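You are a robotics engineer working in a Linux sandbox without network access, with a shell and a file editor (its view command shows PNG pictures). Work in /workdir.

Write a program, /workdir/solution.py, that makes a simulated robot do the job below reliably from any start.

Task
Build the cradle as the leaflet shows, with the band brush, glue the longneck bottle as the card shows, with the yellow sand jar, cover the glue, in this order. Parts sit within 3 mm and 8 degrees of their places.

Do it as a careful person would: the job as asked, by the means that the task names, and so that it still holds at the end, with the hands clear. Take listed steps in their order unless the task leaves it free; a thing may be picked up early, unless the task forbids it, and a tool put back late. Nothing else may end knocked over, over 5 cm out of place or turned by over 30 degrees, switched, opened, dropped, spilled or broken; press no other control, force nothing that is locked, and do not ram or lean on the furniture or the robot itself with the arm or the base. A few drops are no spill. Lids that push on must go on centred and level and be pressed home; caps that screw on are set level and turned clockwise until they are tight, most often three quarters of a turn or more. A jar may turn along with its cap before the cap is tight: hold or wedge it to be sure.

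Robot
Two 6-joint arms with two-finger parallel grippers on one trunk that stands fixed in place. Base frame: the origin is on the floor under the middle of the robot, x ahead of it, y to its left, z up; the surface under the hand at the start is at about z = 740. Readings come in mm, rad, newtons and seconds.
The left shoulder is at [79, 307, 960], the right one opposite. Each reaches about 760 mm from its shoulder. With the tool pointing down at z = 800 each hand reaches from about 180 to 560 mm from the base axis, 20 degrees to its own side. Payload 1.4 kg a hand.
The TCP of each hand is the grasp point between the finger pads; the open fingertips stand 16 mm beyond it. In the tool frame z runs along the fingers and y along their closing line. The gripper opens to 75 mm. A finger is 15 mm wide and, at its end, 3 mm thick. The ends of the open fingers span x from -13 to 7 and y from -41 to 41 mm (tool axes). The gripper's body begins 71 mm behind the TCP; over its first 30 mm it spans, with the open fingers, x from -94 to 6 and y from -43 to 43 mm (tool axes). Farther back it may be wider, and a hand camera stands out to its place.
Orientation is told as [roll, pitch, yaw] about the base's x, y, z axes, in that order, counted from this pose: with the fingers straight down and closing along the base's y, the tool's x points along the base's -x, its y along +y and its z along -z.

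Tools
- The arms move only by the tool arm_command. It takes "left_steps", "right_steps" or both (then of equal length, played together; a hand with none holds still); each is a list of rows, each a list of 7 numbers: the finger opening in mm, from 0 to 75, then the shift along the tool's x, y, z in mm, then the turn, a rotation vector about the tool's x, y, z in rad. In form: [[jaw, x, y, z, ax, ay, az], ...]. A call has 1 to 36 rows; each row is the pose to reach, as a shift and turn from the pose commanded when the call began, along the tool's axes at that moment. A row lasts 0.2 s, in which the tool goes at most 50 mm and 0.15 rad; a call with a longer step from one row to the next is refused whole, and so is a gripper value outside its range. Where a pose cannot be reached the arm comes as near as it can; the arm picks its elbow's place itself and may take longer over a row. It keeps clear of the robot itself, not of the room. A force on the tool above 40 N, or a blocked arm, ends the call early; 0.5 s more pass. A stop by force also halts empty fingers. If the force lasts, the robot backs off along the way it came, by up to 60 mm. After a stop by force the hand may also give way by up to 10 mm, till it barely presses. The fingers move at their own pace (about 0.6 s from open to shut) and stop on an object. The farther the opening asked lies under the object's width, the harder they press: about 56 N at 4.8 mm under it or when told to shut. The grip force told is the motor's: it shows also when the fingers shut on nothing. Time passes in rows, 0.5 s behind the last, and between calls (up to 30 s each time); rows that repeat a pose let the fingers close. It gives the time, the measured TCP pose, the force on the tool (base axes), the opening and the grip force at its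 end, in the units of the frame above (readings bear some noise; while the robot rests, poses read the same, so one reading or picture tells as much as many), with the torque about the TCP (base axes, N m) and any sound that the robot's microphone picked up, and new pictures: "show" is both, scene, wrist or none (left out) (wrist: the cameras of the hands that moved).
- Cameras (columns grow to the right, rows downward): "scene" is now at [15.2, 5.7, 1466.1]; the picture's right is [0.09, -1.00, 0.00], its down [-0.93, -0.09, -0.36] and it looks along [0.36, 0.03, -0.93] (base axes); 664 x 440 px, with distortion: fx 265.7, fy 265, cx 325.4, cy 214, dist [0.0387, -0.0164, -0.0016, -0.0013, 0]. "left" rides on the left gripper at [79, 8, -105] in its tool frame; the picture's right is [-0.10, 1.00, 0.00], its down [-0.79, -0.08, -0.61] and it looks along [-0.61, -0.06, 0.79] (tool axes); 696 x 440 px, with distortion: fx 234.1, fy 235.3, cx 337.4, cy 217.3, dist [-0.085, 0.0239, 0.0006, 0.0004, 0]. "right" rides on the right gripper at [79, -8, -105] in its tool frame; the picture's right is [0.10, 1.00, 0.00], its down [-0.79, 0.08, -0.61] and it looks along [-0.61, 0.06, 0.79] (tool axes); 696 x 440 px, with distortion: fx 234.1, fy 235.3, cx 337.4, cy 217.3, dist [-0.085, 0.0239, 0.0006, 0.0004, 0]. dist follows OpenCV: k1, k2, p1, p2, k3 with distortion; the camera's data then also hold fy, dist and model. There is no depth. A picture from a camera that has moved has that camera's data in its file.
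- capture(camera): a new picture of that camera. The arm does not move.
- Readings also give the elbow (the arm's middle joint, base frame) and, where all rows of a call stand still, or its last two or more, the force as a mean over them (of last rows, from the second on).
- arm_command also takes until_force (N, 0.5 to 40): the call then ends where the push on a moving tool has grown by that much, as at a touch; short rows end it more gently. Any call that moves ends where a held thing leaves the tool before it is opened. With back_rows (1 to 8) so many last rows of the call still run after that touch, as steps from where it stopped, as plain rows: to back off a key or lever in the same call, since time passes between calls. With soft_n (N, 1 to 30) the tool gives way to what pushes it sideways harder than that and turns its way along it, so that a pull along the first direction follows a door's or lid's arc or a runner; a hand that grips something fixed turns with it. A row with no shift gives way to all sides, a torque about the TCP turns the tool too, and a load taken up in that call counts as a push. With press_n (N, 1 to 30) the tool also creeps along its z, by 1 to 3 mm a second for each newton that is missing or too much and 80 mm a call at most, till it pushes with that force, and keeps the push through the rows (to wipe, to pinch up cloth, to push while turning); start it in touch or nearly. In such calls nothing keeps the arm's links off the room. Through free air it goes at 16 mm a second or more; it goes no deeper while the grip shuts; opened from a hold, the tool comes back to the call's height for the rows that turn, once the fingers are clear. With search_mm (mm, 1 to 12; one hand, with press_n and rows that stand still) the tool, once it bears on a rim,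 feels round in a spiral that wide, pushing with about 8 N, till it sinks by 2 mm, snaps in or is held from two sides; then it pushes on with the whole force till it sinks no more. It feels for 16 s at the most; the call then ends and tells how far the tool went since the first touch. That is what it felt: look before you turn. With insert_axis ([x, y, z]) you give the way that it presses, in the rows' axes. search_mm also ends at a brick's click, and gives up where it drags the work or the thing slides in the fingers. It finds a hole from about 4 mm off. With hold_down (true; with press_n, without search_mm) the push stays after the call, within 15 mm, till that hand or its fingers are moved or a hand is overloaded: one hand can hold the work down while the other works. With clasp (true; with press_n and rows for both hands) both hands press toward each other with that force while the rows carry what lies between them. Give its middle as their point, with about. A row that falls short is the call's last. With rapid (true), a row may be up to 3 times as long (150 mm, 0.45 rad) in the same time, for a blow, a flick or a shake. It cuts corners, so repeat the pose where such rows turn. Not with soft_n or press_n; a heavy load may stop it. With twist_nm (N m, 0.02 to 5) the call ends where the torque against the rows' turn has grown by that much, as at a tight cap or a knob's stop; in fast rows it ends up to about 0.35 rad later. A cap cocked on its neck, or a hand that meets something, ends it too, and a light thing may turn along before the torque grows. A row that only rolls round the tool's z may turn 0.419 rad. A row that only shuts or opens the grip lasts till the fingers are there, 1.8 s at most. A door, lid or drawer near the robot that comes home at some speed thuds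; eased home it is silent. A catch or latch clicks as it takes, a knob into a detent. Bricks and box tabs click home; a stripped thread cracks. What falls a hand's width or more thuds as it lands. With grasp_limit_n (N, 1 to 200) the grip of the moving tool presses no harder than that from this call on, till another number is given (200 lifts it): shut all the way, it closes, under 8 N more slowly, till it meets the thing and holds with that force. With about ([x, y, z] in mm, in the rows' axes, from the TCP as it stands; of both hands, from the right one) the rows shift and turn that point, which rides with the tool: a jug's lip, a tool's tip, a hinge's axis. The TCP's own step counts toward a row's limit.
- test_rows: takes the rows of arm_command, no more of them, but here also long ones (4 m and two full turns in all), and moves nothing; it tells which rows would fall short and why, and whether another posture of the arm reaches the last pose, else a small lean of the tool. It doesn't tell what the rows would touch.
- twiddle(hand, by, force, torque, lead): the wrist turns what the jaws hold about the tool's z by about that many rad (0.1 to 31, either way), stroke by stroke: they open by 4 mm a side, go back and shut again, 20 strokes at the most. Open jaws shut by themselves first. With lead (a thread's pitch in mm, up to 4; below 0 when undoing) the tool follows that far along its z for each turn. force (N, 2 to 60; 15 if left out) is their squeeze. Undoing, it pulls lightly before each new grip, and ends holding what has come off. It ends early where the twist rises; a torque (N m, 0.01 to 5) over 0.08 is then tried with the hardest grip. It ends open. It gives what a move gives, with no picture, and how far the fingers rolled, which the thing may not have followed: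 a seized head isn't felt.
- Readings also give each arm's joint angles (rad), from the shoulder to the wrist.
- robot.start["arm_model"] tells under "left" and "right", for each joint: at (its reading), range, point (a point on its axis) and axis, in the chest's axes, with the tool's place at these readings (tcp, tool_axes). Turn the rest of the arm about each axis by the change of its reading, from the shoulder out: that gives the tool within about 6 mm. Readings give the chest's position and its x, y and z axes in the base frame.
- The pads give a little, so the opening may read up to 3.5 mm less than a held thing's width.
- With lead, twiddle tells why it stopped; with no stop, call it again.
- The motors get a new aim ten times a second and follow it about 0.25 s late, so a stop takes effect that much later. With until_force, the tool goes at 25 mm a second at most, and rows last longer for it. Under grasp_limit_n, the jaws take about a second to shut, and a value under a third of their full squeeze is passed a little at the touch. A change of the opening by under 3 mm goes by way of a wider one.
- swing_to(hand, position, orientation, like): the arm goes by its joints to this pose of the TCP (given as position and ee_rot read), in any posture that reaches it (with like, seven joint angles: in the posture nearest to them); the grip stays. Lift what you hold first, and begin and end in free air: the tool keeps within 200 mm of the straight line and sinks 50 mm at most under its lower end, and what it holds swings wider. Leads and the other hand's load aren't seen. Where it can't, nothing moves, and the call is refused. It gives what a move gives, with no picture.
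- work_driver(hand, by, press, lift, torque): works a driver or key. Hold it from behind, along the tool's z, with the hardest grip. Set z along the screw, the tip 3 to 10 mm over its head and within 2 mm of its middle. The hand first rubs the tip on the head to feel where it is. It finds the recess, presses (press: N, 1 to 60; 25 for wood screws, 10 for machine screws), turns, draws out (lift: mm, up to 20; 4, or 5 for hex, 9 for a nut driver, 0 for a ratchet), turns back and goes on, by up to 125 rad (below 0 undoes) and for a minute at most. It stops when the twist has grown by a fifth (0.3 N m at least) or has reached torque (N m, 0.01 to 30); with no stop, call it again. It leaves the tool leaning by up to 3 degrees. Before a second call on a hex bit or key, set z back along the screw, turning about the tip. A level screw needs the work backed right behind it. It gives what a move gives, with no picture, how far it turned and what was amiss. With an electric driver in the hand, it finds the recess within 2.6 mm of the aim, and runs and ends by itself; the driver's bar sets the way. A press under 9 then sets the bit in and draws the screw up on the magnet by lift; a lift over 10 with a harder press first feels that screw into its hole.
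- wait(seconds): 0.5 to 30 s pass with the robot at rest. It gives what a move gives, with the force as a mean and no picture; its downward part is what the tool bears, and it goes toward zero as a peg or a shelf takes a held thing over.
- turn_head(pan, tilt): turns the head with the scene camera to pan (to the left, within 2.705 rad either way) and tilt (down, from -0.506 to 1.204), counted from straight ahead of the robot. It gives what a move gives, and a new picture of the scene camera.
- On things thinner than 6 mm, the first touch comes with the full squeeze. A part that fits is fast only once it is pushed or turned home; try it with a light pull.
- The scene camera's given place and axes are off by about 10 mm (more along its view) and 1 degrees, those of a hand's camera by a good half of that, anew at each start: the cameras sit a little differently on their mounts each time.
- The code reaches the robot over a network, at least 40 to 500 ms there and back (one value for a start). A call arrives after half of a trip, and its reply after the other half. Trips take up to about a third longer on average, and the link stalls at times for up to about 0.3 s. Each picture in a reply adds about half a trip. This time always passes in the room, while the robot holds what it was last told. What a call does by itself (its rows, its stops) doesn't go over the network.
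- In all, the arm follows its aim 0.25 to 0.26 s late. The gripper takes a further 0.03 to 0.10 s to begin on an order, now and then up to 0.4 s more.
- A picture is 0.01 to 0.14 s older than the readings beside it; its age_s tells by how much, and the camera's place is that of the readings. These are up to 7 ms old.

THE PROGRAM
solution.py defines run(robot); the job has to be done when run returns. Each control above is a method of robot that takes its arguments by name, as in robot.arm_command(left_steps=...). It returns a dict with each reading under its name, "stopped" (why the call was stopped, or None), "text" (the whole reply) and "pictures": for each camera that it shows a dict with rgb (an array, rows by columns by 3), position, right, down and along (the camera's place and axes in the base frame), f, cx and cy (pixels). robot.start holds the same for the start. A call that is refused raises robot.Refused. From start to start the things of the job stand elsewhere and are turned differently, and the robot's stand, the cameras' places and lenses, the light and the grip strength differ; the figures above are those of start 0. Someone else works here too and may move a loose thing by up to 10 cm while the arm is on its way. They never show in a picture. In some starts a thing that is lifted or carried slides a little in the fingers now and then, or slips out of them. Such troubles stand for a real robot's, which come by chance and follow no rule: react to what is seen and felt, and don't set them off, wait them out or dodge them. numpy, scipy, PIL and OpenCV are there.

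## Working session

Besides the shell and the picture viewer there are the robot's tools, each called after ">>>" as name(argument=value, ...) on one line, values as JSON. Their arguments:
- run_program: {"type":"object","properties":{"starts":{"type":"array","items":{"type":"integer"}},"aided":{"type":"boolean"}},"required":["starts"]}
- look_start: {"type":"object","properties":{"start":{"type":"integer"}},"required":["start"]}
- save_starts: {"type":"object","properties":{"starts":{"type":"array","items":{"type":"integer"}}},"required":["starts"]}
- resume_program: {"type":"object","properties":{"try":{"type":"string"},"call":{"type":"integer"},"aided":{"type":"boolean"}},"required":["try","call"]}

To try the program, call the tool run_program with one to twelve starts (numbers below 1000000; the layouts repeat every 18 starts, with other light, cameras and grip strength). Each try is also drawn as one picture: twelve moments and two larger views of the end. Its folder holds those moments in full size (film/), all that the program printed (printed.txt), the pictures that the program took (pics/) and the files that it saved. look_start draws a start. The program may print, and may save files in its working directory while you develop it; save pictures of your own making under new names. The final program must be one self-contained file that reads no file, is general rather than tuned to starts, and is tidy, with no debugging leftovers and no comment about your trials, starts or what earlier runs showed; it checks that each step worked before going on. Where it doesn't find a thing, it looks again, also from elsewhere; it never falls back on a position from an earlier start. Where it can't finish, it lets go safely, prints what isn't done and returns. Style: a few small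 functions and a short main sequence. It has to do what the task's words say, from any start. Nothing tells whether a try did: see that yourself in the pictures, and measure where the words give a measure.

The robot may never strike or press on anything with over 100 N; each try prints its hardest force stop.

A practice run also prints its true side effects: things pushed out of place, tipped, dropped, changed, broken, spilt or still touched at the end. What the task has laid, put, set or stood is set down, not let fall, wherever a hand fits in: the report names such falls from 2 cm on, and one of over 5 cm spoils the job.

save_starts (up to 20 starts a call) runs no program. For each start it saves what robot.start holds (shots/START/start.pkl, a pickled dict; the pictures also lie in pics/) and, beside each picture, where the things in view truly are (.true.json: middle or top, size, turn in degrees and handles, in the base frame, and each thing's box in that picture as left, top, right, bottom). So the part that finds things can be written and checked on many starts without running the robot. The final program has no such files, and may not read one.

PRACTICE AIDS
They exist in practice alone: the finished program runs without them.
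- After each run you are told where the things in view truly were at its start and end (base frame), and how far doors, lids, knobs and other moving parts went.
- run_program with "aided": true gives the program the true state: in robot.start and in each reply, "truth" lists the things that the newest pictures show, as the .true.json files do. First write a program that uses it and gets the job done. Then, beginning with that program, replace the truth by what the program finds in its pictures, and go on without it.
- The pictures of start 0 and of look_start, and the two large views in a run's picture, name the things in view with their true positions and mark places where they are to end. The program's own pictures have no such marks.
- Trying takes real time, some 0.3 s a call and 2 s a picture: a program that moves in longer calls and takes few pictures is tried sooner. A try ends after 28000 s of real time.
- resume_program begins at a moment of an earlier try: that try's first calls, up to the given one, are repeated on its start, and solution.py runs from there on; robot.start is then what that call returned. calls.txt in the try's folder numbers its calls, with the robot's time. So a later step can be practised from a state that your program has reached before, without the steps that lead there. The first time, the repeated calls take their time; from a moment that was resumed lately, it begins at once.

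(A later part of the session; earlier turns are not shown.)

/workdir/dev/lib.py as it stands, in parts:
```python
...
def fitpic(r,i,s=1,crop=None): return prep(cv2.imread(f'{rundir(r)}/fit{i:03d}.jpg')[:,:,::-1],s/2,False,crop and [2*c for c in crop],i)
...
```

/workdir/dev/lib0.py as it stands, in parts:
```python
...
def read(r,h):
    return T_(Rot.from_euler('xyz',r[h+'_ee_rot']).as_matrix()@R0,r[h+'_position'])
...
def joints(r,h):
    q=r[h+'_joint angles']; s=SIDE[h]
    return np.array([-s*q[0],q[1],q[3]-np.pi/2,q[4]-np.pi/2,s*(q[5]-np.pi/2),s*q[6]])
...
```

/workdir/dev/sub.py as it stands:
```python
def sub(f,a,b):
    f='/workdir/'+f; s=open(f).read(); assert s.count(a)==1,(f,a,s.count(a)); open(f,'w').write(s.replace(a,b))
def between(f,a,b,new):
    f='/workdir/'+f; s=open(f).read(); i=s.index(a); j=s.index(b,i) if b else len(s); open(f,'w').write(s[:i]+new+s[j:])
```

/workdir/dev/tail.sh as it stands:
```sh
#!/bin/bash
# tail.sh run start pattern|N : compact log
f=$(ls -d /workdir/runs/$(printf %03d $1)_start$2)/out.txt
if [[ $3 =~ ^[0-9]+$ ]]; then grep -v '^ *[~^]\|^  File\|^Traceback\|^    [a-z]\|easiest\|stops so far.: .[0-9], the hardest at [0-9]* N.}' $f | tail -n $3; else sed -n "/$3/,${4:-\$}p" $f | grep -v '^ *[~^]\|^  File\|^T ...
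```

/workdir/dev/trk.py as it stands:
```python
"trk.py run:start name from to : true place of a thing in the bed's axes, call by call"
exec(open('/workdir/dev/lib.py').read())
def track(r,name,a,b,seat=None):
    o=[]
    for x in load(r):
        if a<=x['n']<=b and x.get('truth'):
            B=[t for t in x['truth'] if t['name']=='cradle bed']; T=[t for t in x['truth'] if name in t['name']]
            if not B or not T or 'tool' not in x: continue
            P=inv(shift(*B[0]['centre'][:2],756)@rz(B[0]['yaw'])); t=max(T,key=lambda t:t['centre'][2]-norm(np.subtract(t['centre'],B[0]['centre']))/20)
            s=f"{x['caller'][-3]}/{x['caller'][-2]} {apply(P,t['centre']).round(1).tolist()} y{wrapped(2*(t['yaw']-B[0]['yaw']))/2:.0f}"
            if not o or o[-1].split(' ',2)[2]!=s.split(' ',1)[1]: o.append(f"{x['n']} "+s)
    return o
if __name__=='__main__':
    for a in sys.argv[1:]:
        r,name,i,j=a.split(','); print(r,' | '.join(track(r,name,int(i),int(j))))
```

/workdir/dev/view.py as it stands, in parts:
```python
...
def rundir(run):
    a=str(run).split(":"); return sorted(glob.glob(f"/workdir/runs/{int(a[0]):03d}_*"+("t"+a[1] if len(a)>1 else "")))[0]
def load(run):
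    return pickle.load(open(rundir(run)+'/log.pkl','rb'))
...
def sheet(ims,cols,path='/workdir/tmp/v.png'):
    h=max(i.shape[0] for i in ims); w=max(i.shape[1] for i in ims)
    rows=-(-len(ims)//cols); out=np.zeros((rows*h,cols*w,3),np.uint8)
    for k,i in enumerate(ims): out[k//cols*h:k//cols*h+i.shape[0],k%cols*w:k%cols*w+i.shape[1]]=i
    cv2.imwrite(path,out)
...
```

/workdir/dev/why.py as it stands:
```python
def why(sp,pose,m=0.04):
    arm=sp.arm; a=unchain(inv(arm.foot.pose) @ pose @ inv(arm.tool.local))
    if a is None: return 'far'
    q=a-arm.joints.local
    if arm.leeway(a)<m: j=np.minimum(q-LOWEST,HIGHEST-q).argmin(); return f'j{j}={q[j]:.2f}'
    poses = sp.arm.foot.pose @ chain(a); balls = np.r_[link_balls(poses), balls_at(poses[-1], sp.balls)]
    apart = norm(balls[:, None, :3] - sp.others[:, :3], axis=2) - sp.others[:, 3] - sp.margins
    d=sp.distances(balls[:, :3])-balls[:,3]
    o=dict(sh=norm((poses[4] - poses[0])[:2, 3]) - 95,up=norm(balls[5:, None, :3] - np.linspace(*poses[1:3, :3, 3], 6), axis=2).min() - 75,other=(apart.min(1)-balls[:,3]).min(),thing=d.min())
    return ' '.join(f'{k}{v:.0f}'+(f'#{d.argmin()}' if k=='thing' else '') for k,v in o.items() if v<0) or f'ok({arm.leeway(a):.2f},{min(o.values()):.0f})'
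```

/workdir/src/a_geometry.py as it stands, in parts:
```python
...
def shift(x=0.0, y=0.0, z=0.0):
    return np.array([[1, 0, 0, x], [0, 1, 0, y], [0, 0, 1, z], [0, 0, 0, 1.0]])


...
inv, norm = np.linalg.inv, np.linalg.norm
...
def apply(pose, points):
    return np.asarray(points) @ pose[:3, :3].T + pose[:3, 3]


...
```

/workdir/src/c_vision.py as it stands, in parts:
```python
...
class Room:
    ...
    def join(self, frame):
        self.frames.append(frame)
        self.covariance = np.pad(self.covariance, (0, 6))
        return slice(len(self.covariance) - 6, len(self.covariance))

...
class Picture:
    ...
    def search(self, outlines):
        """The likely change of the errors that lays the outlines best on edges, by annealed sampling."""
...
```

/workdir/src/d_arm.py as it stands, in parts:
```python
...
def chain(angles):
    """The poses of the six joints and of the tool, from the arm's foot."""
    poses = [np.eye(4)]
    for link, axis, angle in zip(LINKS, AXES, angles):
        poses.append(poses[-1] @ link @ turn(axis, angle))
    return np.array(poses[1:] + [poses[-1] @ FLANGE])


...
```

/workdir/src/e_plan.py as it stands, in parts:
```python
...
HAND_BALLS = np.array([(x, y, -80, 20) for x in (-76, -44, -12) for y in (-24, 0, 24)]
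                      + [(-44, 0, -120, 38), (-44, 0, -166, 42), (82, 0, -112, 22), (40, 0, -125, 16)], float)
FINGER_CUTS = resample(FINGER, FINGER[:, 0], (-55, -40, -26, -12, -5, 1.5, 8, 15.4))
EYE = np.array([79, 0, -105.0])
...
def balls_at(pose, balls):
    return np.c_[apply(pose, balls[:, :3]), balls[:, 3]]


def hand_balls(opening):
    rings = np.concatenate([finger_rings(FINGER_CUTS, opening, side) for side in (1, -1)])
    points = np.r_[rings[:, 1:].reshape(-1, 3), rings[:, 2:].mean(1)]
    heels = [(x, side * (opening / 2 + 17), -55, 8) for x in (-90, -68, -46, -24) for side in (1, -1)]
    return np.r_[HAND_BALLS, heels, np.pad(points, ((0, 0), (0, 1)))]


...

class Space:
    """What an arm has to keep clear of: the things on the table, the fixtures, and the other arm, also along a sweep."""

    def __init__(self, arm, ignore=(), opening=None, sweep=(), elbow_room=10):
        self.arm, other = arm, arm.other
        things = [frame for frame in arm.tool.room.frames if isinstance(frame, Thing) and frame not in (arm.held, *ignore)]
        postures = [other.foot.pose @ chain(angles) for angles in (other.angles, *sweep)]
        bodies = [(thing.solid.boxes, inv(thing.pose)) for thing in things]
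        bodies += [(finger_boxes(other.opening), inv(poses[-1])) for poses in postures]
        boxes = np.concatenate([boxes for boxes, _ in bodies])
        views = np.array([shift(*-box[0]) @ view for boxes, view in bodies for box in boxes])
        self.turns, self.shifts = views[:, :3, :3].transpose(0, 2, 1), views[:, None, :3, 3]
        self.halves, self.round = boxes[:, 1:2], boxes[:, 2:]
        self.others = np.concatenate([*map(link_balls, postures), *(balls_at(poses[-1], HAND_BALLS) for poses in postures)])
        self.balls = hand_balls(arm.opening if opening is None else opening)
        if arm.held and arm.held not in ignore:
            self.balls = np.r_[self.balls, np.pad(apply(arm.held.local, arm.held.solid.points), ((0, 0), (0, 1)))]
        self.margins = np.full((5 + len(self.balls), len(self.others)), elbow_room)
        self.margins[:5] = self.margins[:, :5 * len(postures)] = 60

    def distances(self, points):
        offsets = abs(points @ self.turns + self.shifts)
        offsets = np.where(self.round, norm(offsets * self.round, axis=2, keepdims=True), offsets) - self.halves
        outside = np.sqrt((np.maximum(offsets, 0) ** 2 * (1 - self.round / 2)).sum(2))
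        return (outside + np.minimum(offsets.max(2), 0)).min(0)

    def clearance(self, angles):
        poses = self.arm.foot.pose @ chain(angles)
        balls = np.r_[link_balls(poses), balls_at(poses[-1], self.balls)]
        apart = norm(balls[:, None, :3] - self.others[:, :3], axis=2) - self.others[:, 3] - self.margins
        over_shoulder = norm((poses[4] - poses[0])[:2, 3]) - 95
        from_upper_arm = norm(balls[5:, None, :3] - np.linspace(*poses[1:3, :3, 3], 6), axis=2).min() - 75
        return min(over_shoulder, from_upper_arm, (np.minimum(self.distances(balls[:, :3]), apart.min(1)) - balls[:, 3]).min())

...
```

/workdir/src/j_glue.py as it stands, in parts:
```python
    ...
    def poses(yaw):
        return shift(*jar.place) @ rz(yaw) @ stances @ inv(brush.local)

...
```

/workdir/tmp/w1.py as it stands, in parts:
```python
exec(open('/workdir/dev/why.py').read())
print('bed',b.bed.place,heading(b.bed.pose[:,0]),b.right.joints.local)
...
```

View /workdir/tmp/v.png

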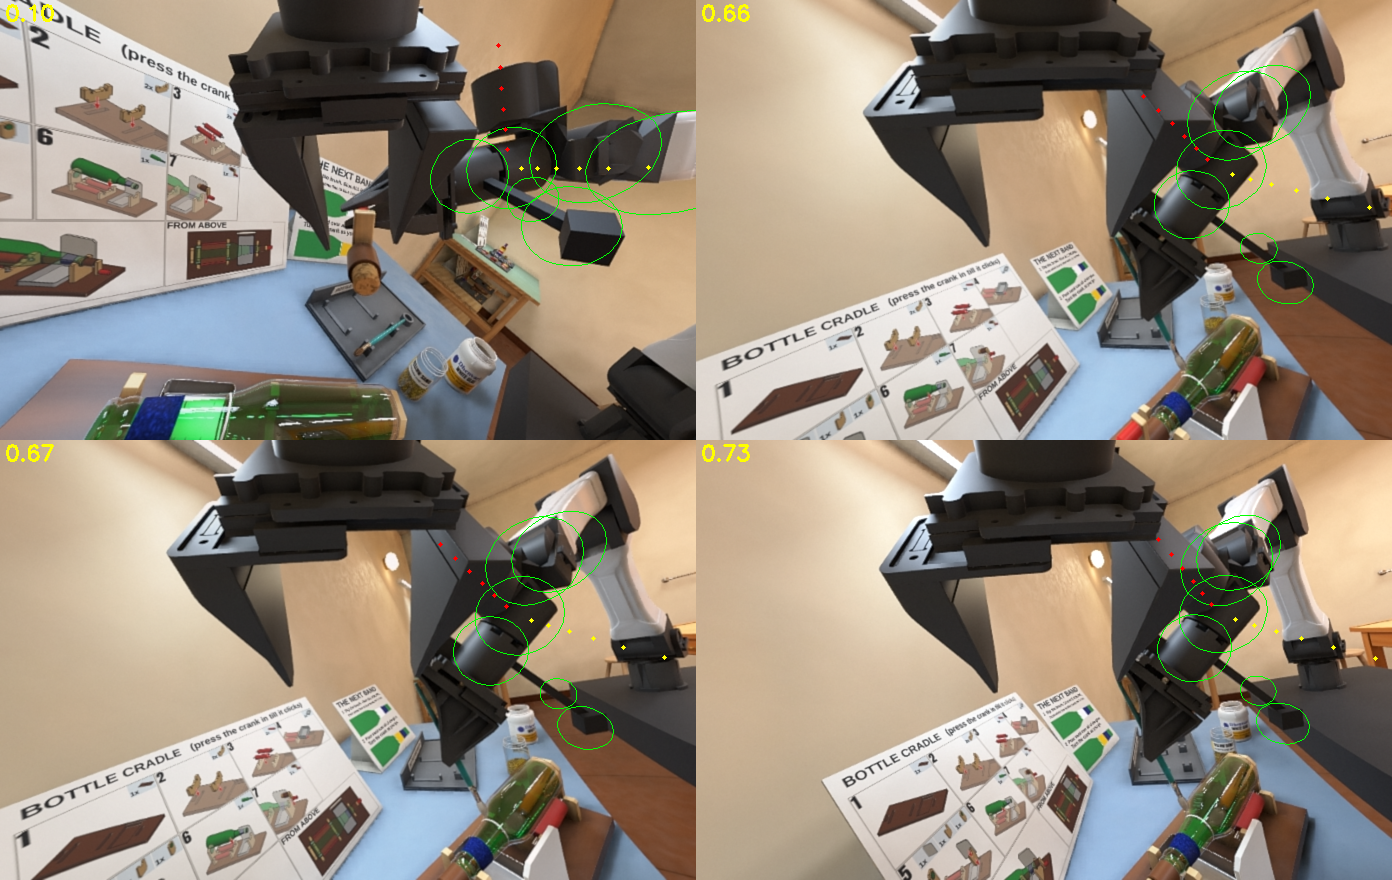

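```bash
cd /workdir/dev; cat > guard.py <<'E'
from lib import *
def motors(x,name):
    q,side=x[name+'_joint angles'],1 if name=='left' else -1
    return np.array([-side * q[0], q[1], q[3] - np.pi / 2, q[4] - np.pi / 2, side * (q[5] - np.pi / 2), side * q[6]])
PT=np.array([(-44,0,-166),(-44,0,-120),(-44,0,-80),(-44,0,-50),(0,0,-80),(0,0,-40),(0,0,0),(79,0,-105)],float)
def dist(p,lo=np.array([-200,-430,0]),hi=np.array([155,430,897])): o=np.maximum(lo-p,p-hi); return norm(np.maximum(o,0),axis=-1)+np.minimum(o.max(-1),0)
def feat(a,side,jaw):
    P=shift(60,300*side,900)@chain(a)[-1]; B=balls_at(P,HB[int(jaw)]); d=dist(B[:,:3])-B[:,3]
    return np.r_[dist(apply(P,PT)),d[:9].min(),d[13:21].min(),d[21:].min()]
HB=[hand_balls(j) for j in range(76)]
ok=[]
for d in sorted(glob.glob('/workdir/runs/03[0-3]_start*')):
    try: L=pickle.load(open(d+'/log.pkl','rb'))
    except Exception: continue
    for x,y in zip(L,L[1:]):
        if 'aims' not in x and y['call']=='swing_to': x=dict(y,**x)
        if 'aims' not in x or x['call']!='arm_command': continue
        v=[v for k,v in x.items() if 'out of reach' in k]; side=1 if x['hand']=='left' else -1; A=x['aims']; jaw=min(75,max(0,x[x['hand']+'_gripper_width']))
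        if v and "robot's body" in v[0] and len(A)<=36:
            r=int(re.search(r'row (\d+)',v[0])[1]); f=feat(A[r-1],side,jaw)
            if A[r-1][1]>-.3 and (r>1 or '165' in d): print(d[-12:],x['n'],re.search(r'by ([\d.]+)',v[0])[1],f.round(),round(jaw))
        elif not v and not x['stopped'] and x['tool'][0,3]<300 and x['tool'][2,3]<900 and len(A)>1: ok.append(feat(A[-1],side,jaw))
ok=np.array(ok); print(len(ok)); 
for k in range(ok.shape[1]): print(k,ok[ok[:,k].argmin()].round())
E
python3 guard.py | sed 's/\. / /g; s/  */ /g'
```

```text
030_start142 139 12.0 [101 73 66 64 61 59 58 63 17 17 18.] 38
031_start152 123 4.0 [119 116 127 140 96 117 139 31 71 102 86.] 21
032_start161 543 3.0 [ 60 58 68 77 76 85 96 122 21 9 24.] 75
032_start161 546 5.0 [ 48 61 72 81 79 91 102 101 24 19 36.] 62
032_start165 168 14.0 [ 99 70 64 63 77 76 76 103 11 16 45.] 19
033_start160 138 7.0 [107 78 69 69 64 64 63 65 21 21 21.] 38
033_start165 170 12.0 [ 99 71 65 65 79 80 80 107 11 17 47.] 19
033_start165 581 22.0 [ 67 62 69 76 80 84 94 134 22 16 34.] 62
033_start180 36 11.0 [97 72 69 67 55 53 52 32 16 8 0.] 62
033_start180 69 4.0 [123 89 73 71 60 58 57 56 22 12 5.] 62
033_start180 72 5.0 [110 81 73 73 58 58 57 40 20 13 5.] 62
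033_start180 76 4.0 [106 79 72 72 59 59 58 41 20 13 5.] 62
033_start180 105 4.0 [124 90 71 69 61 58 57 59 22 10 4.] 62
033_start180 108 4.0 [110 80 70 69 59 58 58 47 18 10 4.] 62
033_start180 112 6.0 [105 77 70 70 58 58 57 41 18 11 4.] 62
033_start180 141 5.0 [122 90 74 72 59 56 56 51 21 13 4.] 62
033_start180 144 5.0 [110 82 74 73 59 58 58 40 20 14 5.] 62
033_start180 148 7.0 [107 82 77 76 60 59 58 34 23 17 7.] 62
033_start180 177 8.0 [108 82 77 75 61 60 58 38 23 16 7.] 62
033_start180 181 5.0 [106 82 77 76 61 60 58 34 23 17 7.] 62
033_start180 191 9.0 [95 75 74 74 58 57 57 29 20 14 4.] 62
784
0 [ 38 55 70 82 78 94 109 106 23 15 34.]
1 [46 54 65 73 71 82 92 99 17 14 30.]
2 [ 71 64 63 62 77 76 76 103 10 15 44.]
3 [169 124 87 60 109 84 74 181 59 42 32.]
4 [125 100 92 94 56 60 63 17 32 56 35.]
5 [124 99 81 71 57 55 60 39 25 38 27.]
6 [168 142 119 102 93 70 47 67 66 57 16.]
7 [123 100 94 99 61 71 81 -0 34 61 43.]
8 [ 71 64 63 62 77 76 76 103 10 15 44.]
9 [140 102 77 69 91 82 79 128 30 2 25.]
10 [118 88 76 76 62 61 61 45 23 11 2.]
```

```bash
cd /workdir; python3 - <<'E'
import sys; sys.path.insert(0,'dev')
from sub import *
sub('src/e_plan.py','''class Space:''','''def outer_balls(poses, hand=HAND_BALLS):
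    """The balls of the hand, and of the motor that stands out from the wrist."""
    return np.r_[balls_at(poses[4], MOTOR_BALL), balls_at(poses[-1], hand)]


class Space:''')
sub('src/e_plan.py','FINGER_CUTS =','MOTOR_BALL = np.array([(66, 0, 0, 37.0)])\nFINGER_CUTS =')
sub('src/e_plan.py','*(balls_at(poses[-1], HAND_BALLS) for poses in postures)])','*map(outer_balls, postures)])')
sub('src/e_plan.py','(5 + len(self.balls), len','(6 + len(self.balls), len')
sub('src/e_plan.py','balls_at(poses[-1], self.balls)]','outer_balls(poses, self.balls)]')
sub('src/e_plan.py','''        return min(over_shoulder, from_upper_arm, (np.minimum(self.distances(balls[:, :3]), apart.min(1)) - balls[:, 3]).min())''',
'''        from_stand = norm(np.maximum(apply(chain(angles - self.arm.joints.local)[-1], (-44, 0, -70))[::2] - (95, 0), 0)) - 76
        from_things = (np.minimum(self.distances(balls[:, :3]), apart.min(1)) - balls[:, 3]).min()
        return min(over_shoulder, from_upper_arm, from_stand, from_things)''')
s=open('dev/why.py').read().replace('balls_at(poses[-1], sp.balls)','outer_balls(poses, sp.balls)').replace("o=dict(","o=dict(stand=norm(np.maximum(apply(chain(q)[-1], (-44, 0, -70))[::2] - (95, 0), 0)) - 76,")
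open('dev/why.py','w').write(s)
E
dev/tail.sh 33 191 "===== pour_sand" | cut -c1-150 | head -70; cd dev; python3 trk.py 33:191,longneck,600,660 | head -30
```

```text
===== pour_sand [619] cpu 132 wall 48.8
 costs {(-0.64): (2.3962366005428293), (-0.56): (1.6562540145676081)} 3.754938382274318
 fit421 [624] sand jar 1 0.81 [1.7 0.3 1.2 0 -0.1 -0.2] T [11.3 5.9 0 ]
 fit422 [624] sand jar 1 0.80 [0.1 -0.1 0.2 0 -0.2 0 ] T [11.3 5.9 0 ]
 grip right sand jar 45.6 [0 0 57.] [0.49 0.59 -0.64] [0.41 0.49 0.77]
 fit423 [626] sand jar 1 0.83 [1.1 -0.3 0.5 0.1 -0.2 0 ] T [11.5 6 -0.1]
 fit424 [628] sand jar 1 0.73 [-3.4 3.6 0.4 -0.1 0 0 ] T [16.4 4.8 -0.1]
 short [2.26 -7.49 -4.38]
 short [-1.01 -5.86 -4.49]
 way (90, 270)
 fit425 [638] bed+cheek 11 0.65 [0.6 1.6 0.2 0.1 -0.1 0 ] T [8.3 5.8 0 ]
 fit426 [638] bed+cheek 11 0.64 [-0.5 1.1 -0.7 0 0 0 ] T [8.5 5.8 0 ]
 fit427 [638] bed+cheek 11 0.62 [0.6 1.6 0.2 0.1 -0.1 0 ] T [9 5 0.]
 fit428 [638] bed+cheek 11 0.61 [-1.4 0.4 -0.3 0 0.1 0 ] T [9.5 5.4 0 ]
 fit429 [638] bed+cheek 11 0.66 [-0.6 2 -0.2 0 0 -0.2] T [10 5.7 0 ]
 fit430 [638] bed+cheek 11 0.67 [1.1 -0.2 0.2 0.1 -0.1 0.1] T [9.4 5.1 0 ]
 fit431 [638] sand jar 1 0.73 [-4.1 2.2 -2.8 -0.3 -0.7 0.4] T [6.6 7.7 2.2]
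 fit432 [638] sand jar 1 0.48 [0.2 -0.2 -0.5 -0.2 -0.1 0.1] T [6.4 7.7 2.4]
 fit433 [638] sand jar 1 0.76 [-3.6 1.6 -3.2 -0.7 -1.1 0.4] T [6 7.7 2.5]
 fit434 [638] sand jar 1 0.50 [0.3 -0.2 -0.5 -0.2 -0.1 0 ] T [5.8 7.6 2.7]
 fit435 [638] sand jar 1 0.60 [0.7 0.7 -1.7 0.7 -0.5 -0.1] T [3 4 0.2]
 fit436 [638] sand jar 1 0.62 [-3.5 2.3 3.7 -0.4 -1 0.2] T [8.2 5.3 -1.9]
 jar [-1.57 -2.35 62.14 -135.2 -60.42 -57.29]
 fit437 [640] bed+fork 3 0.79 [-0.6 -0.9 0.7 -0.1 0 -0.1] T [8.3 5.9 0 ]
 fit438 [640] crank+bottle 2 0.54 [-1.5 -0.3 -0.1 2.3 0 -0.2] T [-3.2 10.7 -1.2]
 fit439 [640] crank+bottle 2 0.62 [-1.7 -0.1 0 30.6 -0.3 0.2] T [1.9 8.5 1.3]
 fit440 [640] crank+bottle 2 0.65 [-1.7 -0.1 0 30.7 -0.3 0.2] T [2 8.5 1.2]
 fit441 [640] crank+bottle 2 0.78 [-1.8 0 0 20.8 -0.1 0.6] T [7.4 5.9 0.4]
 ALIAS 40 0.6824267782426778
 crank [-4.53 0.19 -0.03 -64.41 0.23 0.64] [array([-19.7, 0.8, 0 ]), array([116.6, 6.6, -10.8])]
 fit442 [643] bed+fork 3 0.67 [-1.3 1.8 -0.2 -0.1 0 -0.2] T [8.6 6 0 ]
 fit443 [643] crank+bottle 2 0.71 [-0.4 0.8 0.2 5.2 -0.2 0.2] T [6 5.7 0.5]
 fit444 [643] crank+bottle 2 0.71 [-0.5 0.7 0.5 4.5 0.1 0.9] T [6.5 5.7 0.9]
 crank [-4.93 0.49 -0.62 -59.06 0.21 0.81] [array([-21.9, 0.8, 0 ]), array([115.2, 9.3, -10.8])]
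Trouble: missed the crank's knob
 at ['pour_sand:2039', 'hold_knob:1833'] call 645
 fit445 [656] sand jar 1 0.77 [0.2 0.3 -0.6 0.2 -0.1 0.2] T [5.3 7.2 2.2]
 fit446 [656] sand jar 1 0.58 [3.6 -0.8 2.4 0 -0.2 0.1] T [5.1 6.4 1.5]
 fit447 [656] sand jar 1 0.76 [6.6 3.2 -1.4 2.4 -4.9 -1.6] T [4.7 4 3.6]
 fit448 [656] sand jar 1 0.53 [0.1 -3.3 0.7 -1.1 -0.7 -0.2] T [3.8 4.2 3.1]
 way (90, 270)
 fit449 [662] bed+cheek 11 0.46 [1.4 0.3 0.4 0 -0.1 0 ] T [8.4 5.6 0 ]
 fit450 [662] bed+cheek 11 0.32 FAIL [0 0 0 0 0 -0.] T [8.4 5.6 0 ]
 fit451 [662] bed+cheek 11 0.47 [1.7 0.3 0.2 0 -0.1 0 ] T [8.1 4.4 0 ]
 fit452 [662] bed+cheek 11 0.32 FAIL [0 0 0 0 0 0.] T [8.1 4.4 0 ]
 fit453 [662] bed+cheek 11 0.32 FAIL [0 0 0 0 0 -0.] T [8.5 5.9 0 ]
 fit454 [662] bed+cheek 11 0.47 [1.7 0.3 0.2 0 -0.1 0 ] T [8.1 4.4 0 ]
 fit455 [662] sand jar 1 0.76 [0 0 -0.1 0 0 0 ] T [5.6 7.5 1.8]
 fit456 [662] sand jar 1 0.60 [3.6 0.7 1.5 0.1 -0.2 0.1] T [5.5 7 1.6]
 fit457 [662] sand jar 1 0.76 [-0.4 -0.1 -0.4 -0.1 0.3 0.1] T [5.5 7.7 1.9]
 fit458 [662] sand jar 1 0.46 [1.3 -0.4 1.2 0.2 0 0 ] T [5.6 7.6 1.8]
 jar [-1.58 -2.42 62.7 -135.68 -60.47 -57.07]
 fit459 [664] bed+fork 3 0.52 [-1.4 0.1 0 0 0 -0.1] T [8.5 5.5 0 ]
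 fit460 [664] crank+bottle 2 0.10 FAIL [0 0 0 0 0 -0.] T [-15.1 7.2 8.4]
 fit461 [664] crank+bottle 2 0.19 FAIL [0 0 0 0 0 -0.] T [-15.1 7.2 8.4]
 fit462 [664] crank+bottle 2 0.18 FAIL [0 0 0 0 0 -0.] T [-15.1 7.2 8.4]
 fit463 [664] crank+bottle 2 0.16 FAIL [0 0 0 0 0 0.] T [-10.5 4.7 2.1]
 fit464 [664] crank+bottle 2 0.12 FAIL [0 0 0 0 0 -0.] T [-10.6 4.7 -6.1]
 fit465 [664] crank+bottle 2 0.19 FAIL [0 0 0 0 0 0.] T [-15.4 7.1 -12.3]
 fit466 [664] crank+bottle 2 0.21 FAIL [0 0 0 0 0 -0.] T [-22.6 10.8 -13.7]
 fit467 [664] crank+bottle 2 0.13 FAIL [0 0 0 0 0 0.] T [-28.9 14.1 -9.5]
 fit468 [664] crank+bottle 2 0.18 FAIL [0 0 0 0 0 -0.] T [-31.2 15.4 -1.7]
 fit469 [664] crank+bottle 2 0.10 FAIL [0 0 0 0 0 0.] T [-28.6 14.2 6 ]
 fit470 [664] crank+bottle 2 0.12 FAIL [0 0 0 0 0 0.] T [-22.2 10.9 10 ]
Trouble: the crank is not where it was
 at ['pour_sand:2039', 'hold_knob:1826', 'see_crank:1808'] call 664
 fit471 [672] sand jar 1 0.78 [-0.1 0 -0.2 0 0.1 -0.1] T [6 6.8 2.5]
 fit472 [672] sand jar 1 0.58 [2.6 -0.6 2.2 0.1 -0.1 0.1] T [5.9 6.1 1.9]
 fit473 [672] sand jar 1 0.80 [4.2 3 -0.9 2.2 -3.1 -0.3] T [5.9 4.4 3.8]
 fit474 [672] sand jar 1 0.52 [0.2 -2.5 2.4 -0.2 0.6 -0.2] T [5.8 4.7 3 ]
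33:191 600 hold_knob/grip [-16.1, 0.5, 53.0] y-90 | 604 glue_band/glue_part [-17.0, 0.0, 53.0] y-90 | 605 glue_band/glue_part [-16.1, 0.5, 53.0] y-90 | 627 grasp/slide [-18.4, 0.4, 52.0] y-90 | 629 grasp/trim [-19.2, -0.0, 53.0] y-90 | 630 grasp/trim [-19.7, 0.8, 53.0] y-90 | 642 hold_knob/slide [-21.9, 0.8, 53.0] y-90 | 644 trim/slide [-22.8, -16.7, 61.0] y-75 | 645 hold_knob/grip [-21.4, -19.3, 61.0] y-75 | 646 persist/get_clear [-22.3, -19.8, 61.0] y-75 | 648 persist/get_clear [-21.9, -18.4, 61.0] y-74 | 649 let_go/slide [-21.4, -19.3, 61.0] y-73
```

```bash
cd /workdir/dev; python3 trk.py "33:191,end stop,600,660" 33:191,fork,600,660 33:191,crank,636,646; python3 - <<'E'
from lib import *
L=load('33:191'); F=pickle.load(open(rundir('33:191')+'/fits.pkl','rb')); bed=dict(F[444]['poses'])['bed']
np.set_printoptions(precision=2)
for x in L[639:647]: print(x['n'],x['caller'][-3:],apply(inv(bed),x['tool'][:3,3]).round(1),x['left_wrist_force'],x['left_gripper_width'],len(x['aims']),x['aims'][-1]-x['before'],x['wanted']-x['motors'])
sheet([fitpic('33:191',i,1) for i in (424,441,444,459)],2)
E
```

```text
33:191 600 hold_knob/grip [-136.9, -0.3, 33.0] y0 | 627 grasp/slide [-138.2, 0.1, 33.0] y0 | 628 look/look [-139.1, -0.4, 33.0] y0 | 642 hold_knob/slide [-141.4, -0.4, 33.0] y0 | 644 trim/slide [-140.0, -0.8, 33.0] y0
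33:191 600 hold_knob/grip [89.0, 0.9, 25.0] y0 | 602 glue_band/glue_part [89.0, 0.9, 24.0] y0 | 603 glue_band/glue_part [89.0, 0.9, 25.0] y0 | 606 zigzag/slide [89.0, 0.9, 24.0] y0 | 642 hold_knob/slide [88.5, 1.8, 25.0] y0 | 644 trim/slide [86.1, 8.4, 31.0] y2 | 645 hold_knob/grip [86.2, 6.2, 30.0] y1 | 648 persist/get_clear [85.7, 7.1, 30.0] y1 | 649 let_go/slide [85.7, 7.1, 31.0] y1
33:191 636 face/travel [117.5, 7.0, 42.0] y-90 | 639 hold_knob/travel [116.6, 6.5, 42.0] y-90 | 642 hold_knob/slide [115.2, 9.1, 42.0] y-88 | 644 trim/slide [107.1, 28.6, 47.0] y-70 | 645 hold_knob/grip [107.6, 25.5, 48.0] y-72
639 ['hold_knob', 'travel', 'follow'] [160.   -4.6  55.9] [-3.0, -1.3, 1.0] 32.9 19 [ 0.91  1.15 -0.84  0.43 -1.13  0.37] [-0.    0.   -0.03  0.01 -0.01  0.  ]
640 ['look', 'look', 'rest'] [160.   -5.3  56. ] [-2.1, -0.6, 1.4] 32.9 1 [ 0.    0.03 -0.02 -0.01 -0.03  0.02] [-0.    0.   -0.03  0.01 -0.    0.  ]
641 ['hold_knob', 'grip', 'rest'] [159.8  -4.9  56. ] [-4.3, -1.1, 0.7] 27.4 1 [ 0.    0.03 -0.02 -0.01 -0.03  0.02] [-0.    0.   -0.03  0.01  0.    0.  ]
642 ['hold_knob', 'slide', 'follow'] [153.5  -4.4  43.1] [2.9, 1.1, 0.4] 26.2 4 [-0.03 -0.1   0.26 -0.22  0.    0.03] [-0.01  0.03  0.    0.05  0.02 -0.02]
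643 ['look', 'look', 'rest'] [153.5  -4.4  43.2] [1.3, 0.8, 1.1] 26.2 1 [-0.01 -0.    0.02  0.03  0.02  0.  ] [-0.01  0.03  0.    0.05  0.02 -0.02]
644 ['trim', 'slide', 'follow'] [145.   16.   28.8] [-0.3, 0.6, 1.3] 26.4 5 [-0.01  0.04  0.06  0.04  0.04 -0.04] [-0.    0.   -0.01  0.01 -0.    0.  ]
645 ['hold_knob', 'grip', 'rest'] [142.8  21.3  25.1] [-2.4, 0.0, 0.9] 0.0 1 [-0.01  0.03  0.    0.02  0.02 -0.01] [-0.   -0.   -0.01 -0.   -0.    0.  ]
646 ['persist', 'get_clear', 'rest'] [142.8  21.4  25.2] [-3.2, -0.3, 1.9] 0.0 3 [-0.01  0.02 -0.    0.01  0.01 -0.01] [-0.   -0.   -0.01 -0.   -0.    0.  ]
```

View /workdir/tmp/v.png

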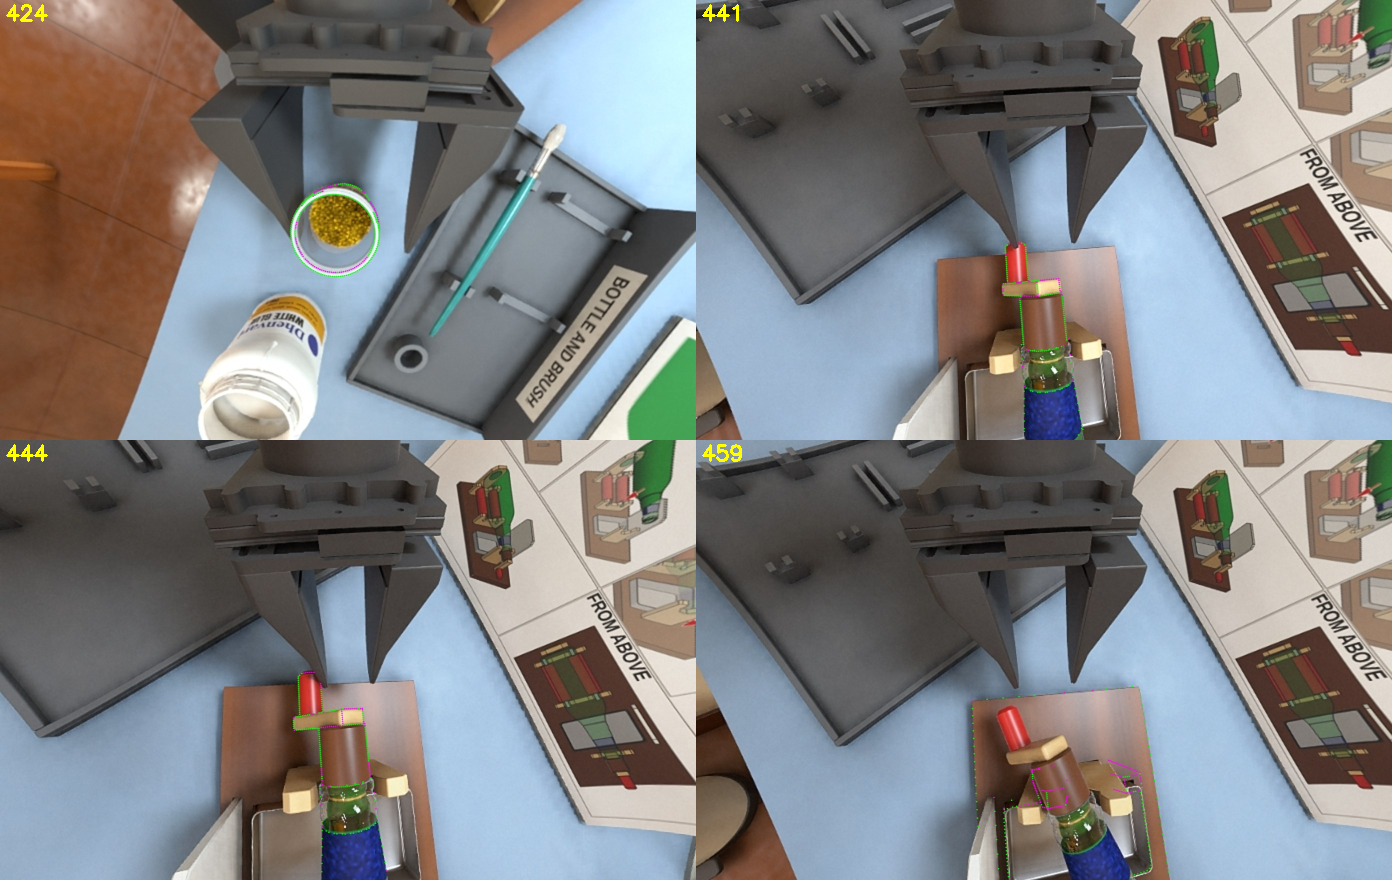

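```bash
cd /workdir/dev; ls ../runs/033_start157 | grep -v "^fit\|^ck_" | tr '\n' ' '; cat ../runs/033_start157/printed.txt | cut -c1-300 | head; cat > seats.py <<'E'
from lib import *
S={'roller cheek':[(-117.6,0),(-24.6,0)],'rubber roller':[(-71.1,-24),(-71.1,24)],'catch pan':[(42.1,0)],'end stop':[(-136.6,0)],'neck fork':[(89.1,0)],'sand guard':[(42.1,62.1)],'longneck bottle':[(-14.6,0)]}
for d in sorted(glob.glob(f'/workdir/runs/{int(sys.argv[1]):03d}_*')):
    L=pickle.load(open(d+'/log.pkl','rb')); T={}
    for x in L[-25:]:
        for n in {t['name'] for t in x.get('truth') or []}: T[n]=[t for t in x['truth'] if t['name']==n]
    if 'cradle bed' not in T: continue
    F=pickle.load(open(d+'/fits.pkl','rb')); R=dict(F[max(F)]['poses'])['bed'][:3,:3]; B=np.array(T['cradle bed'][0]['centre']); o=[]
    for n,s in S.items():
        for t in T.get(n,[]):
            p=(np.array(t['centre'])-B)@R; e=min((p[:2]-q for q in s),key=norm)
            if norm(e)>1.3 or n in('end stop','longneck bottle'): o.append(f"{n.split()[-1]} {e[0]:.1f},{e[1]:.1f},z{t['centre'][2]:.0f}")
    print(d[-3:],'done' if 'Not done' not in open(d+'/out.txt').read() else 'NOT',' | '.join(o)[:150])
E
python3 seats.py 33; python3 seats.py 32; cd ..; dev/tail.sh 33 167 "===== finish" | cut -c1-150 | head -32
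```

```text
calls.txt film film.png log.pkl out.txt pics printed.txt solution.py 157 done stop 0.5,0.7,z789 | bottle -0.8,-0.4,z809
159 done cheek -0.0,-2.0,z767 | roller -1.0,-0.9,z776 | stop 0.1,-0.9,z789 | bottle -1.0,-0.6,z809
160 NOT stop 1.0,0.5,z789 | bottle -1.5,0.4,z809
165 NOT cheek -0.9,-1.6,z767 | roller -1.2,-1.7,z776 | stop -6.5,-4.7,z790 | fork -1.6,6.5,z785 | bottle -6.1,-12.3,z815
167 NOT stop -3.8,0.3,z789 | bottle -5.2,-0.7,z809
180 NOT cheek -280.5,67.7,z767 | cheek -225.5,65.6,z767 | roller -300.2,-89.9,z762 | roller -299.0,-34.8,z762 | pan -281.3,-50.8,z757 | stop -151.4,63.5,z789 
181 done cheek 1.3,-0.5,z767 | stop 0.9,-0.0,z789 | bottle -1.5,-0.7,z809
182 done stop 0.1,-0.8,z789 | bottle -1.8,-0.4,z809
184 done stop -0.4,-0.2,z789 | bottle -1.9,0.3,z809
186 done stop -0.3,0.1,z789 | fork -0.1,1.3,z780 | bottle 0.4,0.9,z809
189 NOT pan 252.6,114.8,z757 | stop 510.1,10.7,z789 | fork 228.7,-11.7,z780 | guard 374.7,48.6,z794 | bottle -158.4,-284.1,z779
191 NOT roller -1.6,-0.5,z776 | stop -3.4,-1.1,z789 | fork -3.4,7.0,z786 | bottle -6.9,-19.6,z817
156 done roller -1.3,0.6,z776 | pan -1.0,-1.3,z757 | stop 0.1,1.4,z789 | bottle -0.7,-0.2,z809
157 NOT roller -1.3,-0.2,z776 | stop -2.1,0.8,z789 | bottle -4.3,-0.2,z809
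158 done stop 0.9,0.5,z789 | bottle -0.7,0.7,z809
159 NOT stop -0.5,-1.1,z789 | bottle -1.5,-0.8,z809
160 NOT cheek -61.9,-418.7,z767 | cheek -54.1,-364.2,z767 | roller 74.7,-385.7,z762 | roller 20.2,-378.8,z762 | pan -48.6,-291.0,z757 | stop -28.2,-309.7,z789
161 done stop 0.6,0.5,z789 | guard 0.8,2.4,z794 | bottle -0.1,0.1,z809
164 done stop -1.3,1.1,z789 | fork 0.0,-1.3,z780 | guard 0.6,2.2,z794 | bottle -3.1,0.3,z809
165 NOT cheek -1.0,-0.9,z767 | stop 0.1,-0.4,z789 | bottle -0.3,-1.3,z809
167 NOT stop 0.2,1.0,z789 | guard 0.5,3.1,z794 | bottle 1.8,0.5,z809
169 done cheek 1.3,-0.3,z767 | stop 0.6,-0.8,z789 | bottle -0.1,-0.8,z809
170 done roller -1.3,0.4,z776 | stop -0.7,-0.6,z789 | bottle -1.5,0.4,z809
172 done stop -0.4,1.6,z789 | bottle -1.1,-0.4,z809
===== finish [726] cpu 152 wall 65.9
 fit462 [729] bed+fork 3 0.81 [-1.5 0.3 0.2 0.2 0.1 -0.3] T [3.7 0 0 ]
 fit463 [729] crank+bottle 2 0.82 [1.2 -0.3 -0.3 -0.6 0 0 ] T [5.1 0.1 -0.4]
 crank [1.27 -0.29 -0.25 3.49 -0.01 0.01] [array([-13., -0., -0.]), array([123.9, 10.5, 0.2])]
 follow [1.27 -0.29 -0.25 3.49 -0.01 0.01]
 follow [0.99 -0.01 0.16 3.51 -0.01 -0.02]
 follow [0.6 -0.08 0.23 3.51 0.02 -0.07]
 follow [-2.88 0.88 1.04 3.81 0.27 0.01]
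 fit464 [739] bed+fork 3 0.83 [-1.9 -0.2 0.3 0.1 0.2 -0.2] T [3.7 0 0 ]
 fit465 [739] crank+bottle 2 0.78 [-2.3 0.1 -0.1 -0.1 0 0.1] T [4.9 0.3 -0.6]
 crank [-5.15 0.09 -0.06 3.67 -0.01 0.08] [array([-19.7, -0.7, 0 ]), array([117.5, 11.2, 0.2])]
Trouble: the bottle does not sit in its place
 at ['finish:2108'] call 739
 fit466 [747] sand jar 1 0.77 [0 0 -0.1 -0.1 0 0 ] T [4.4 0.2 -0.7]
 fit467 [747] sand jar 1 0.63 [-0.2 -2.1 0.9 -0.3 0.1 0 ] T [4 0.2 -1.1]
 fit468 [747] sand jar 1 0.69 [7.8 0.5 -4.8 0 -6.1 0.1] T [2.7 -2.3 4.6]
 fit469 [747] sand jar 1 0.37 [-2.3 -4.4 3.5 -0.5 0.5 -0.2] T [2.1 -1.7 3.3]
 fit470 [751] bed+fork 3 0.85 [-0.8 0.4 0.4 0.1 0.1 -0.1] T [3.6 0.1 0 ]
 fit471 [751] crank+bottle 2 0.79 [-0.2 -0.1 0 -2.1 0 0 ] T [5 0.5 -1.1]
 crank [-5.34 0.01 -0.07 1.55 -0.01 0.1 ] [array([-19.7, -0.8, 0 ]), array([117.5, 11.2, -0.8])]
 fit472 [754] bed+fork 3 0.86 [-0.3 -0.6 1 0 0.1 0 ] T [3.6 0.1 0 ]
 fit473 [754] crank+bottle 2 0.76 [-0.2 0 -0.2 -2 0 0 ] T [5.1 0.7 -0.6]
 crank [-5.55 0.02 -0.2 -0.46 -0.02 0.09] [array([-19.7, -0.8, 0 ]), array([117.5, 11.2, -0.8])]
 follow [-5.55 0.02 -0.2 -0.46 -0.02 0.09]
 fit474 [760] bed+fork 3 0.82 [-2.5 0.5 0.1 0.1 0.1 -0.2] T [3.7 0.1 0 ]
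 fit475 [760] crank+bottle 2 0.81 [-0.1 0.5 -0.3 -2.3 0.1 0.1] T [4.5 0.6 0 ]
 crank [-5.59 0.44 -0.2 -2.75 0.07 0.13] [array([-20.2, 0.1, 0 ]), array([117 , 12 , -0.8])]
Trouble: the bottle does not sit in its place
 at ['finish:2108'] call 760
 fit476 [768] sand jar 1 0.77 [0 0.2 0 0.1 0 0 ] T [4.3 0 -1 ]
 fit477 [768] sand jar 1 0.62 [-0.9 -2.2 0.8 -0.3 0.1 0 ] T [3.7 0.1 -1.5]
 fit478 [768] sand jar 1 0.70 [0 0.9 -4.3 0.4 0.1 0 ] T [3.2 0.8 3 ]
```

```bash
cd /workdir/dev; cat > creep.py <<'E'
from lib import *
for d in sorted(glob.glob('/workdir/runs/03[23]_*')):
    L=pickle.load(open(d+'/log.pkl','rb')); txt=open(d+'/out.txt').read()
    m=re.search(r'===== glue_band +\[(\d+)',txt)
    if not m: continue
    F=pickle.load(open(d+'/fits.pkl','rb')); R=dict(F[max(F)]['poses'])['bed'][:3,:3]; o=[]
    for x in L[int(m[1]):]:
        T={t['name']:np.array(t['centre']) for t in x.get('truth') or []}; c=x.get('caller') or ['']
        if all(n in T for n in('cradle bed','end stop','longneck bottle')) and (c[-3:]==['hold_knob','grip','rest'] and x['left_gripper_width']<20 or c[-2:]==['hold_knob','press']):
            b=((T['longneck bottle']-T['cradle bed'])@R)[0]+14.6; s=((T['end stop']-T['cradle bed'])@R)[0]+136.6
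            o.append(('p' if c[-1]=='press' else '')+f'{b:.0f}'+(f'({s:.0f})' if s<-1.5 else ''))
    print(d[-12:],' '.join(o).replace('-0','0'))
E
python3 creep.py
```

```text
032_start156 -4(-2) -2 -1 -1 -1 0 0 0 -1 0 1 1 2 0 1 -1 0 -1
032_start157 -3(-2) -2
032_start158 -6(-4) -5(-4) -4 -4 -4(-2) -4 -3 -2 -4 -2(-3) -2 -2 -1 -1 -1 -1 0 0
032_start159 -6(-3) -3(-3) -2 -1 -1 -1 -4(-2) -2 -1 0 0 0 -2 -2
032_start161 -2 -1 -1 0 0 -1 0 0 0 1 1 1 1 2 p2 p1 2 2 1 1
032_start164 -5 -1 0 0 0 0 0 0 -2 0 1 1 1 1 1 1 2 2 p2 p0 p-3
032_start165 -5(-2) -2 -1 -1 -1 -1 -2 -1 -1 1 -1 -2 -2 -1
032_start167 -5(-3) -2 -1 -1 0 -1 -1 0 0 1 2 2 2 p2 p2 p1 p0 2 2 p2 p1 3 p2 p1 2
032_start169 -5(-2) -3(-2) -2 -1 -2 -1 -1 -1 -2 -2 1 1 1 0 1 1 0 0
032_start170 -6(-3) -3 -4 -2 -2 -2 -2 -2 -2 -1 -1 -1 0 0 0 1 0 -1
032_start172 -5(-3) -2 -2 -2 -2 -2 -2 -2 -3 -1 -1 0 0 0 1 1 0 0
033_start157 -5(-3) -3(-3) -3 -2 -2 -1 -2 -2 -2 -1 -1 0 0 0 -1 -1 0 -1
033_start159 -3(-2) -1 -1 -1 -1 -1 -1 -1 -1 -2 0 0 0 0 0 0 0 0 p0
033_start165 -5(-2) -2 -2 -2 -2 -2 -2 -2
033_start167 -4(-2) -1 0 1 0 0 0 0 1 2 2 2 p2 p1 1 1 2 p2 p-1 1 3 p2 p1 p1 p1 1 p1 p1 p-3 -6(-3) -6(-4) -5(-3) -5(-4)
033_start181 -4(-2) -1 0 -1 0 0 -1 0 0 2 1 1 1 2 2 2 2 2 p2 p-2
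033_start182 -5(-3) -2 -2 0 -2 -1 -2 -2 0 -2 -1 -1 0 0 0 0 1 1 p0 p-1
033_start184 -5(-4) -4(-4) -3 -3 -3 -3 -2 -2 -3 -2 -2 -1 -1 -1 -1 -1 -1 -1
033_start186 -5(-3) -2(-3) -2 -2 -2 0 -1 -1 -3 0 0 0 0 0 0 1 1 1 p1 p0 p0
033_start191 -5(-3) -2 -2 -2 -2 -2 -2 -2 -7(-3)
```

```bash
cd /workdir/dev; cat > guardlean.py <<'E'
from lib import *
for d in sorted(glob.glob('/workdir/runs/03[0123]_*')):
    L=pickle.load(open(d+'/log.pkl','rb')); txt=open(d+'/out.txt').read()
    m=re.search(r'===== set_part bottle +\[(\d+)',txt)
    if not m: continue
    F=pickle.load(open(d+'/fits.pkl','rb')); R=dict(F[max(F)]['poses'])['bed'][:3,:3]; o=[]; last=None
    for x in L[int(m[1])-7:]:
        T={t['name']:np.array(t['centre']) for t in x.get('truth') or []}; c=x.get('caller') or ['']
        if all(n in T for n in('cradle bed','sand guard')):
            g=((T['sand guard']-T['cradle bed'])@R)[1]-62.1
            if last is None or abs(g-last)>1.1: o.append(f"{x['n']-int(m[1])}:{c[-2] if len(c)>1 else ''} {g:.1f}"); last=g
    s=re.findall(r'   sits (.*)\n(?:.*\n)?===== set_part bottle',txt)
    if abs(last)>1.4: print(d[-12:],' | '.join(o)[:120],s)
    else: print('.',s and s[0].strip('[]').split()[4],end=' ')
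E
python3 guardlean.py; cd ..;  dev/tail.sh 33 189 "===== set_part pan" | cut -c1-150 | head -30
```

```text
. 0.29 . 0.05 . 0.22 . 0.29 031_start144 -7:press -0.1 | -3:release -1.8 | 46:travel -3.2 ['[-0.15 -0.21  0.84  0.29  1.95  0.19]']
. 0.11 . 0.17 031_start148 -7:press -1.4 | -6:press 0.0 | -3:release -3.7 ['[-0.48  0.55  0.39  0.87 -2.5   0.48]']
. 0.13 . -0.2 . 0.11 . -0.13 031_start154 -7:press 0.8 | -3:release 1.9 | 38:look 3.3 ['[-0.29 -0.19  0.37  0.54 -1.99 -0.09]']
. 0.11 . 0.09 . 0.21 . 0.11 . -0.07 032_start161 -7:press -1.2 | -3:release 1.5 ['[-0.19 -0.21  0.27  0.24  2.22 -0.14]']
032_start164 -7:press 1.5 | -6:press 0.1 | -3:release 1.5 ['[-0.39 -0.16  0.22  0.34 -1.93  0.2 ]']
. 0.18 032_start167 -7:press 0.1 | -3:release 1.7 | 37:travel 3.1 ['[-0.31 -0.03  0.23 -0.16  2.45 -0.06]']
. 0.21 . -0.25 . -0.15 . 0.42 . -0.27 . 0.29 . 0.18 . 0.28 . 0.14 . 0.28 . 0.27 . 0.2 . 0.21 ===== set_part pan [183] cpu 73 wall 15
 fit153 [187] bed+cheek 7 0.71 [-7.1 3.4 -17.3 0.8 0.7 0.5] T [13.6 -4.2 0 ]
 fit154 [187] leaflet 1 0.99 [-0.4 -0.3 2.5 0 -0.2 0.1] T 
 fit155 [187] card 1 0.98 [-0.6 -0.1 1 -0.1 0 -0.1] T 
 fit156 [189] pan 1 0.56 [-2.5 -1.7 -2.5 1.6 0.3 -1.3] T [-101 526.5 -24 ]
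 fit157 [189] pan 1 0.52 [-0.5 0 -0.5 0.3 0.3 -0.2] T [-101.4 526.4 -23.6]
 fit158 [189] pan 1 0.59 [-1.1 -2.3 -1.2 -2.3 0.6 1.2] T [-102 524.7 -22.8]
 fit159 [189] pan 1 0.59 [-1.2 -2.2 -1.3 -2.2 0.6 1.2] T [-102.1 524.8 -22.8]
 grip right pan 3 [1.71 -51.4 26.7 ] [-0.34 0 -0.94] [0.94 0 -0.34]
 fit160 [191] pan 1 0.58 [2.4 -0.1 -2.4 0.4 0.7 -0.1] T [-101.1 524.5 -21.4]
 fit161 [193] pan 1 0.33 FAIL [0 0 0 0 0 -0.] T [-101.1 524.5 -21.4]
 short [2.29 0.8 0.43]
 short [0.56 0.7 0.8 ]
Trouble: the pan is not where it should be
 at ['set_part:1707', 'fetch:1255', 'pick_up:1238', 'grasp:1177'] call 195
 fit162 [206] pan 1 0.57 [-3.6 7.2 2.4 -7.3 -3.9 1.9] T [-105.4 532.1 -23.6]
 agreement pan 0.42 [0.8] 0.75 [531 -146 770.]
 fit163 [206] pan 1 0.59 [-1.6 0.8 -3.4 15.9 -1.7 1.6] T [-121.8 520.6 7.7]
 agreement pan 0.21 [0.9] 0.33 [548 -134 739.]
 fit164 [206] pan 1 0.65 [2.8 -19.9 12.8 -9.7 5.2 2.1] T [-119.2 528 -8.3]
 agreement pan 0.42 [0.8] 0.44 [546 -142 754.]
 fit165 [206] pan 1 0.49 [-7.5 4.9 13.3 11 0.1 -1.4] T [-116.6 526 -8.8]
 agreement pan 0.33 [0.9] 0.53 [543 -140 755.]
 fit166 [206] pan 1 0.23 FAIL [0 0 0 0 0 0.] T [-124.3 555.1 4 ]
 agreement pan 0 [1.] 0.44 [550 -171 742.]
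 fit167 [206] pan 1 0.65 [-3 -17.3 4.4 -9.8 3.3 13.1] T [-121.8 525.8 0 ]
 agreement pan 0.56 [0.9] 0.44 [548 -140 746.]
 fit168 [206] pan 1 0.57 [1.8 1.4 0 10.1 -1.2 6.7] T [-115.6 528.1 -11.8]
 agreement pan 0.38 [0.8] 0.5 [542 -142 758.]
 fit169 [206] pan 1 0.58 [-3.9 -12.9 10.7 -8.4 11.9 -1.1] T [-114.4 532.9 -22.1]
```

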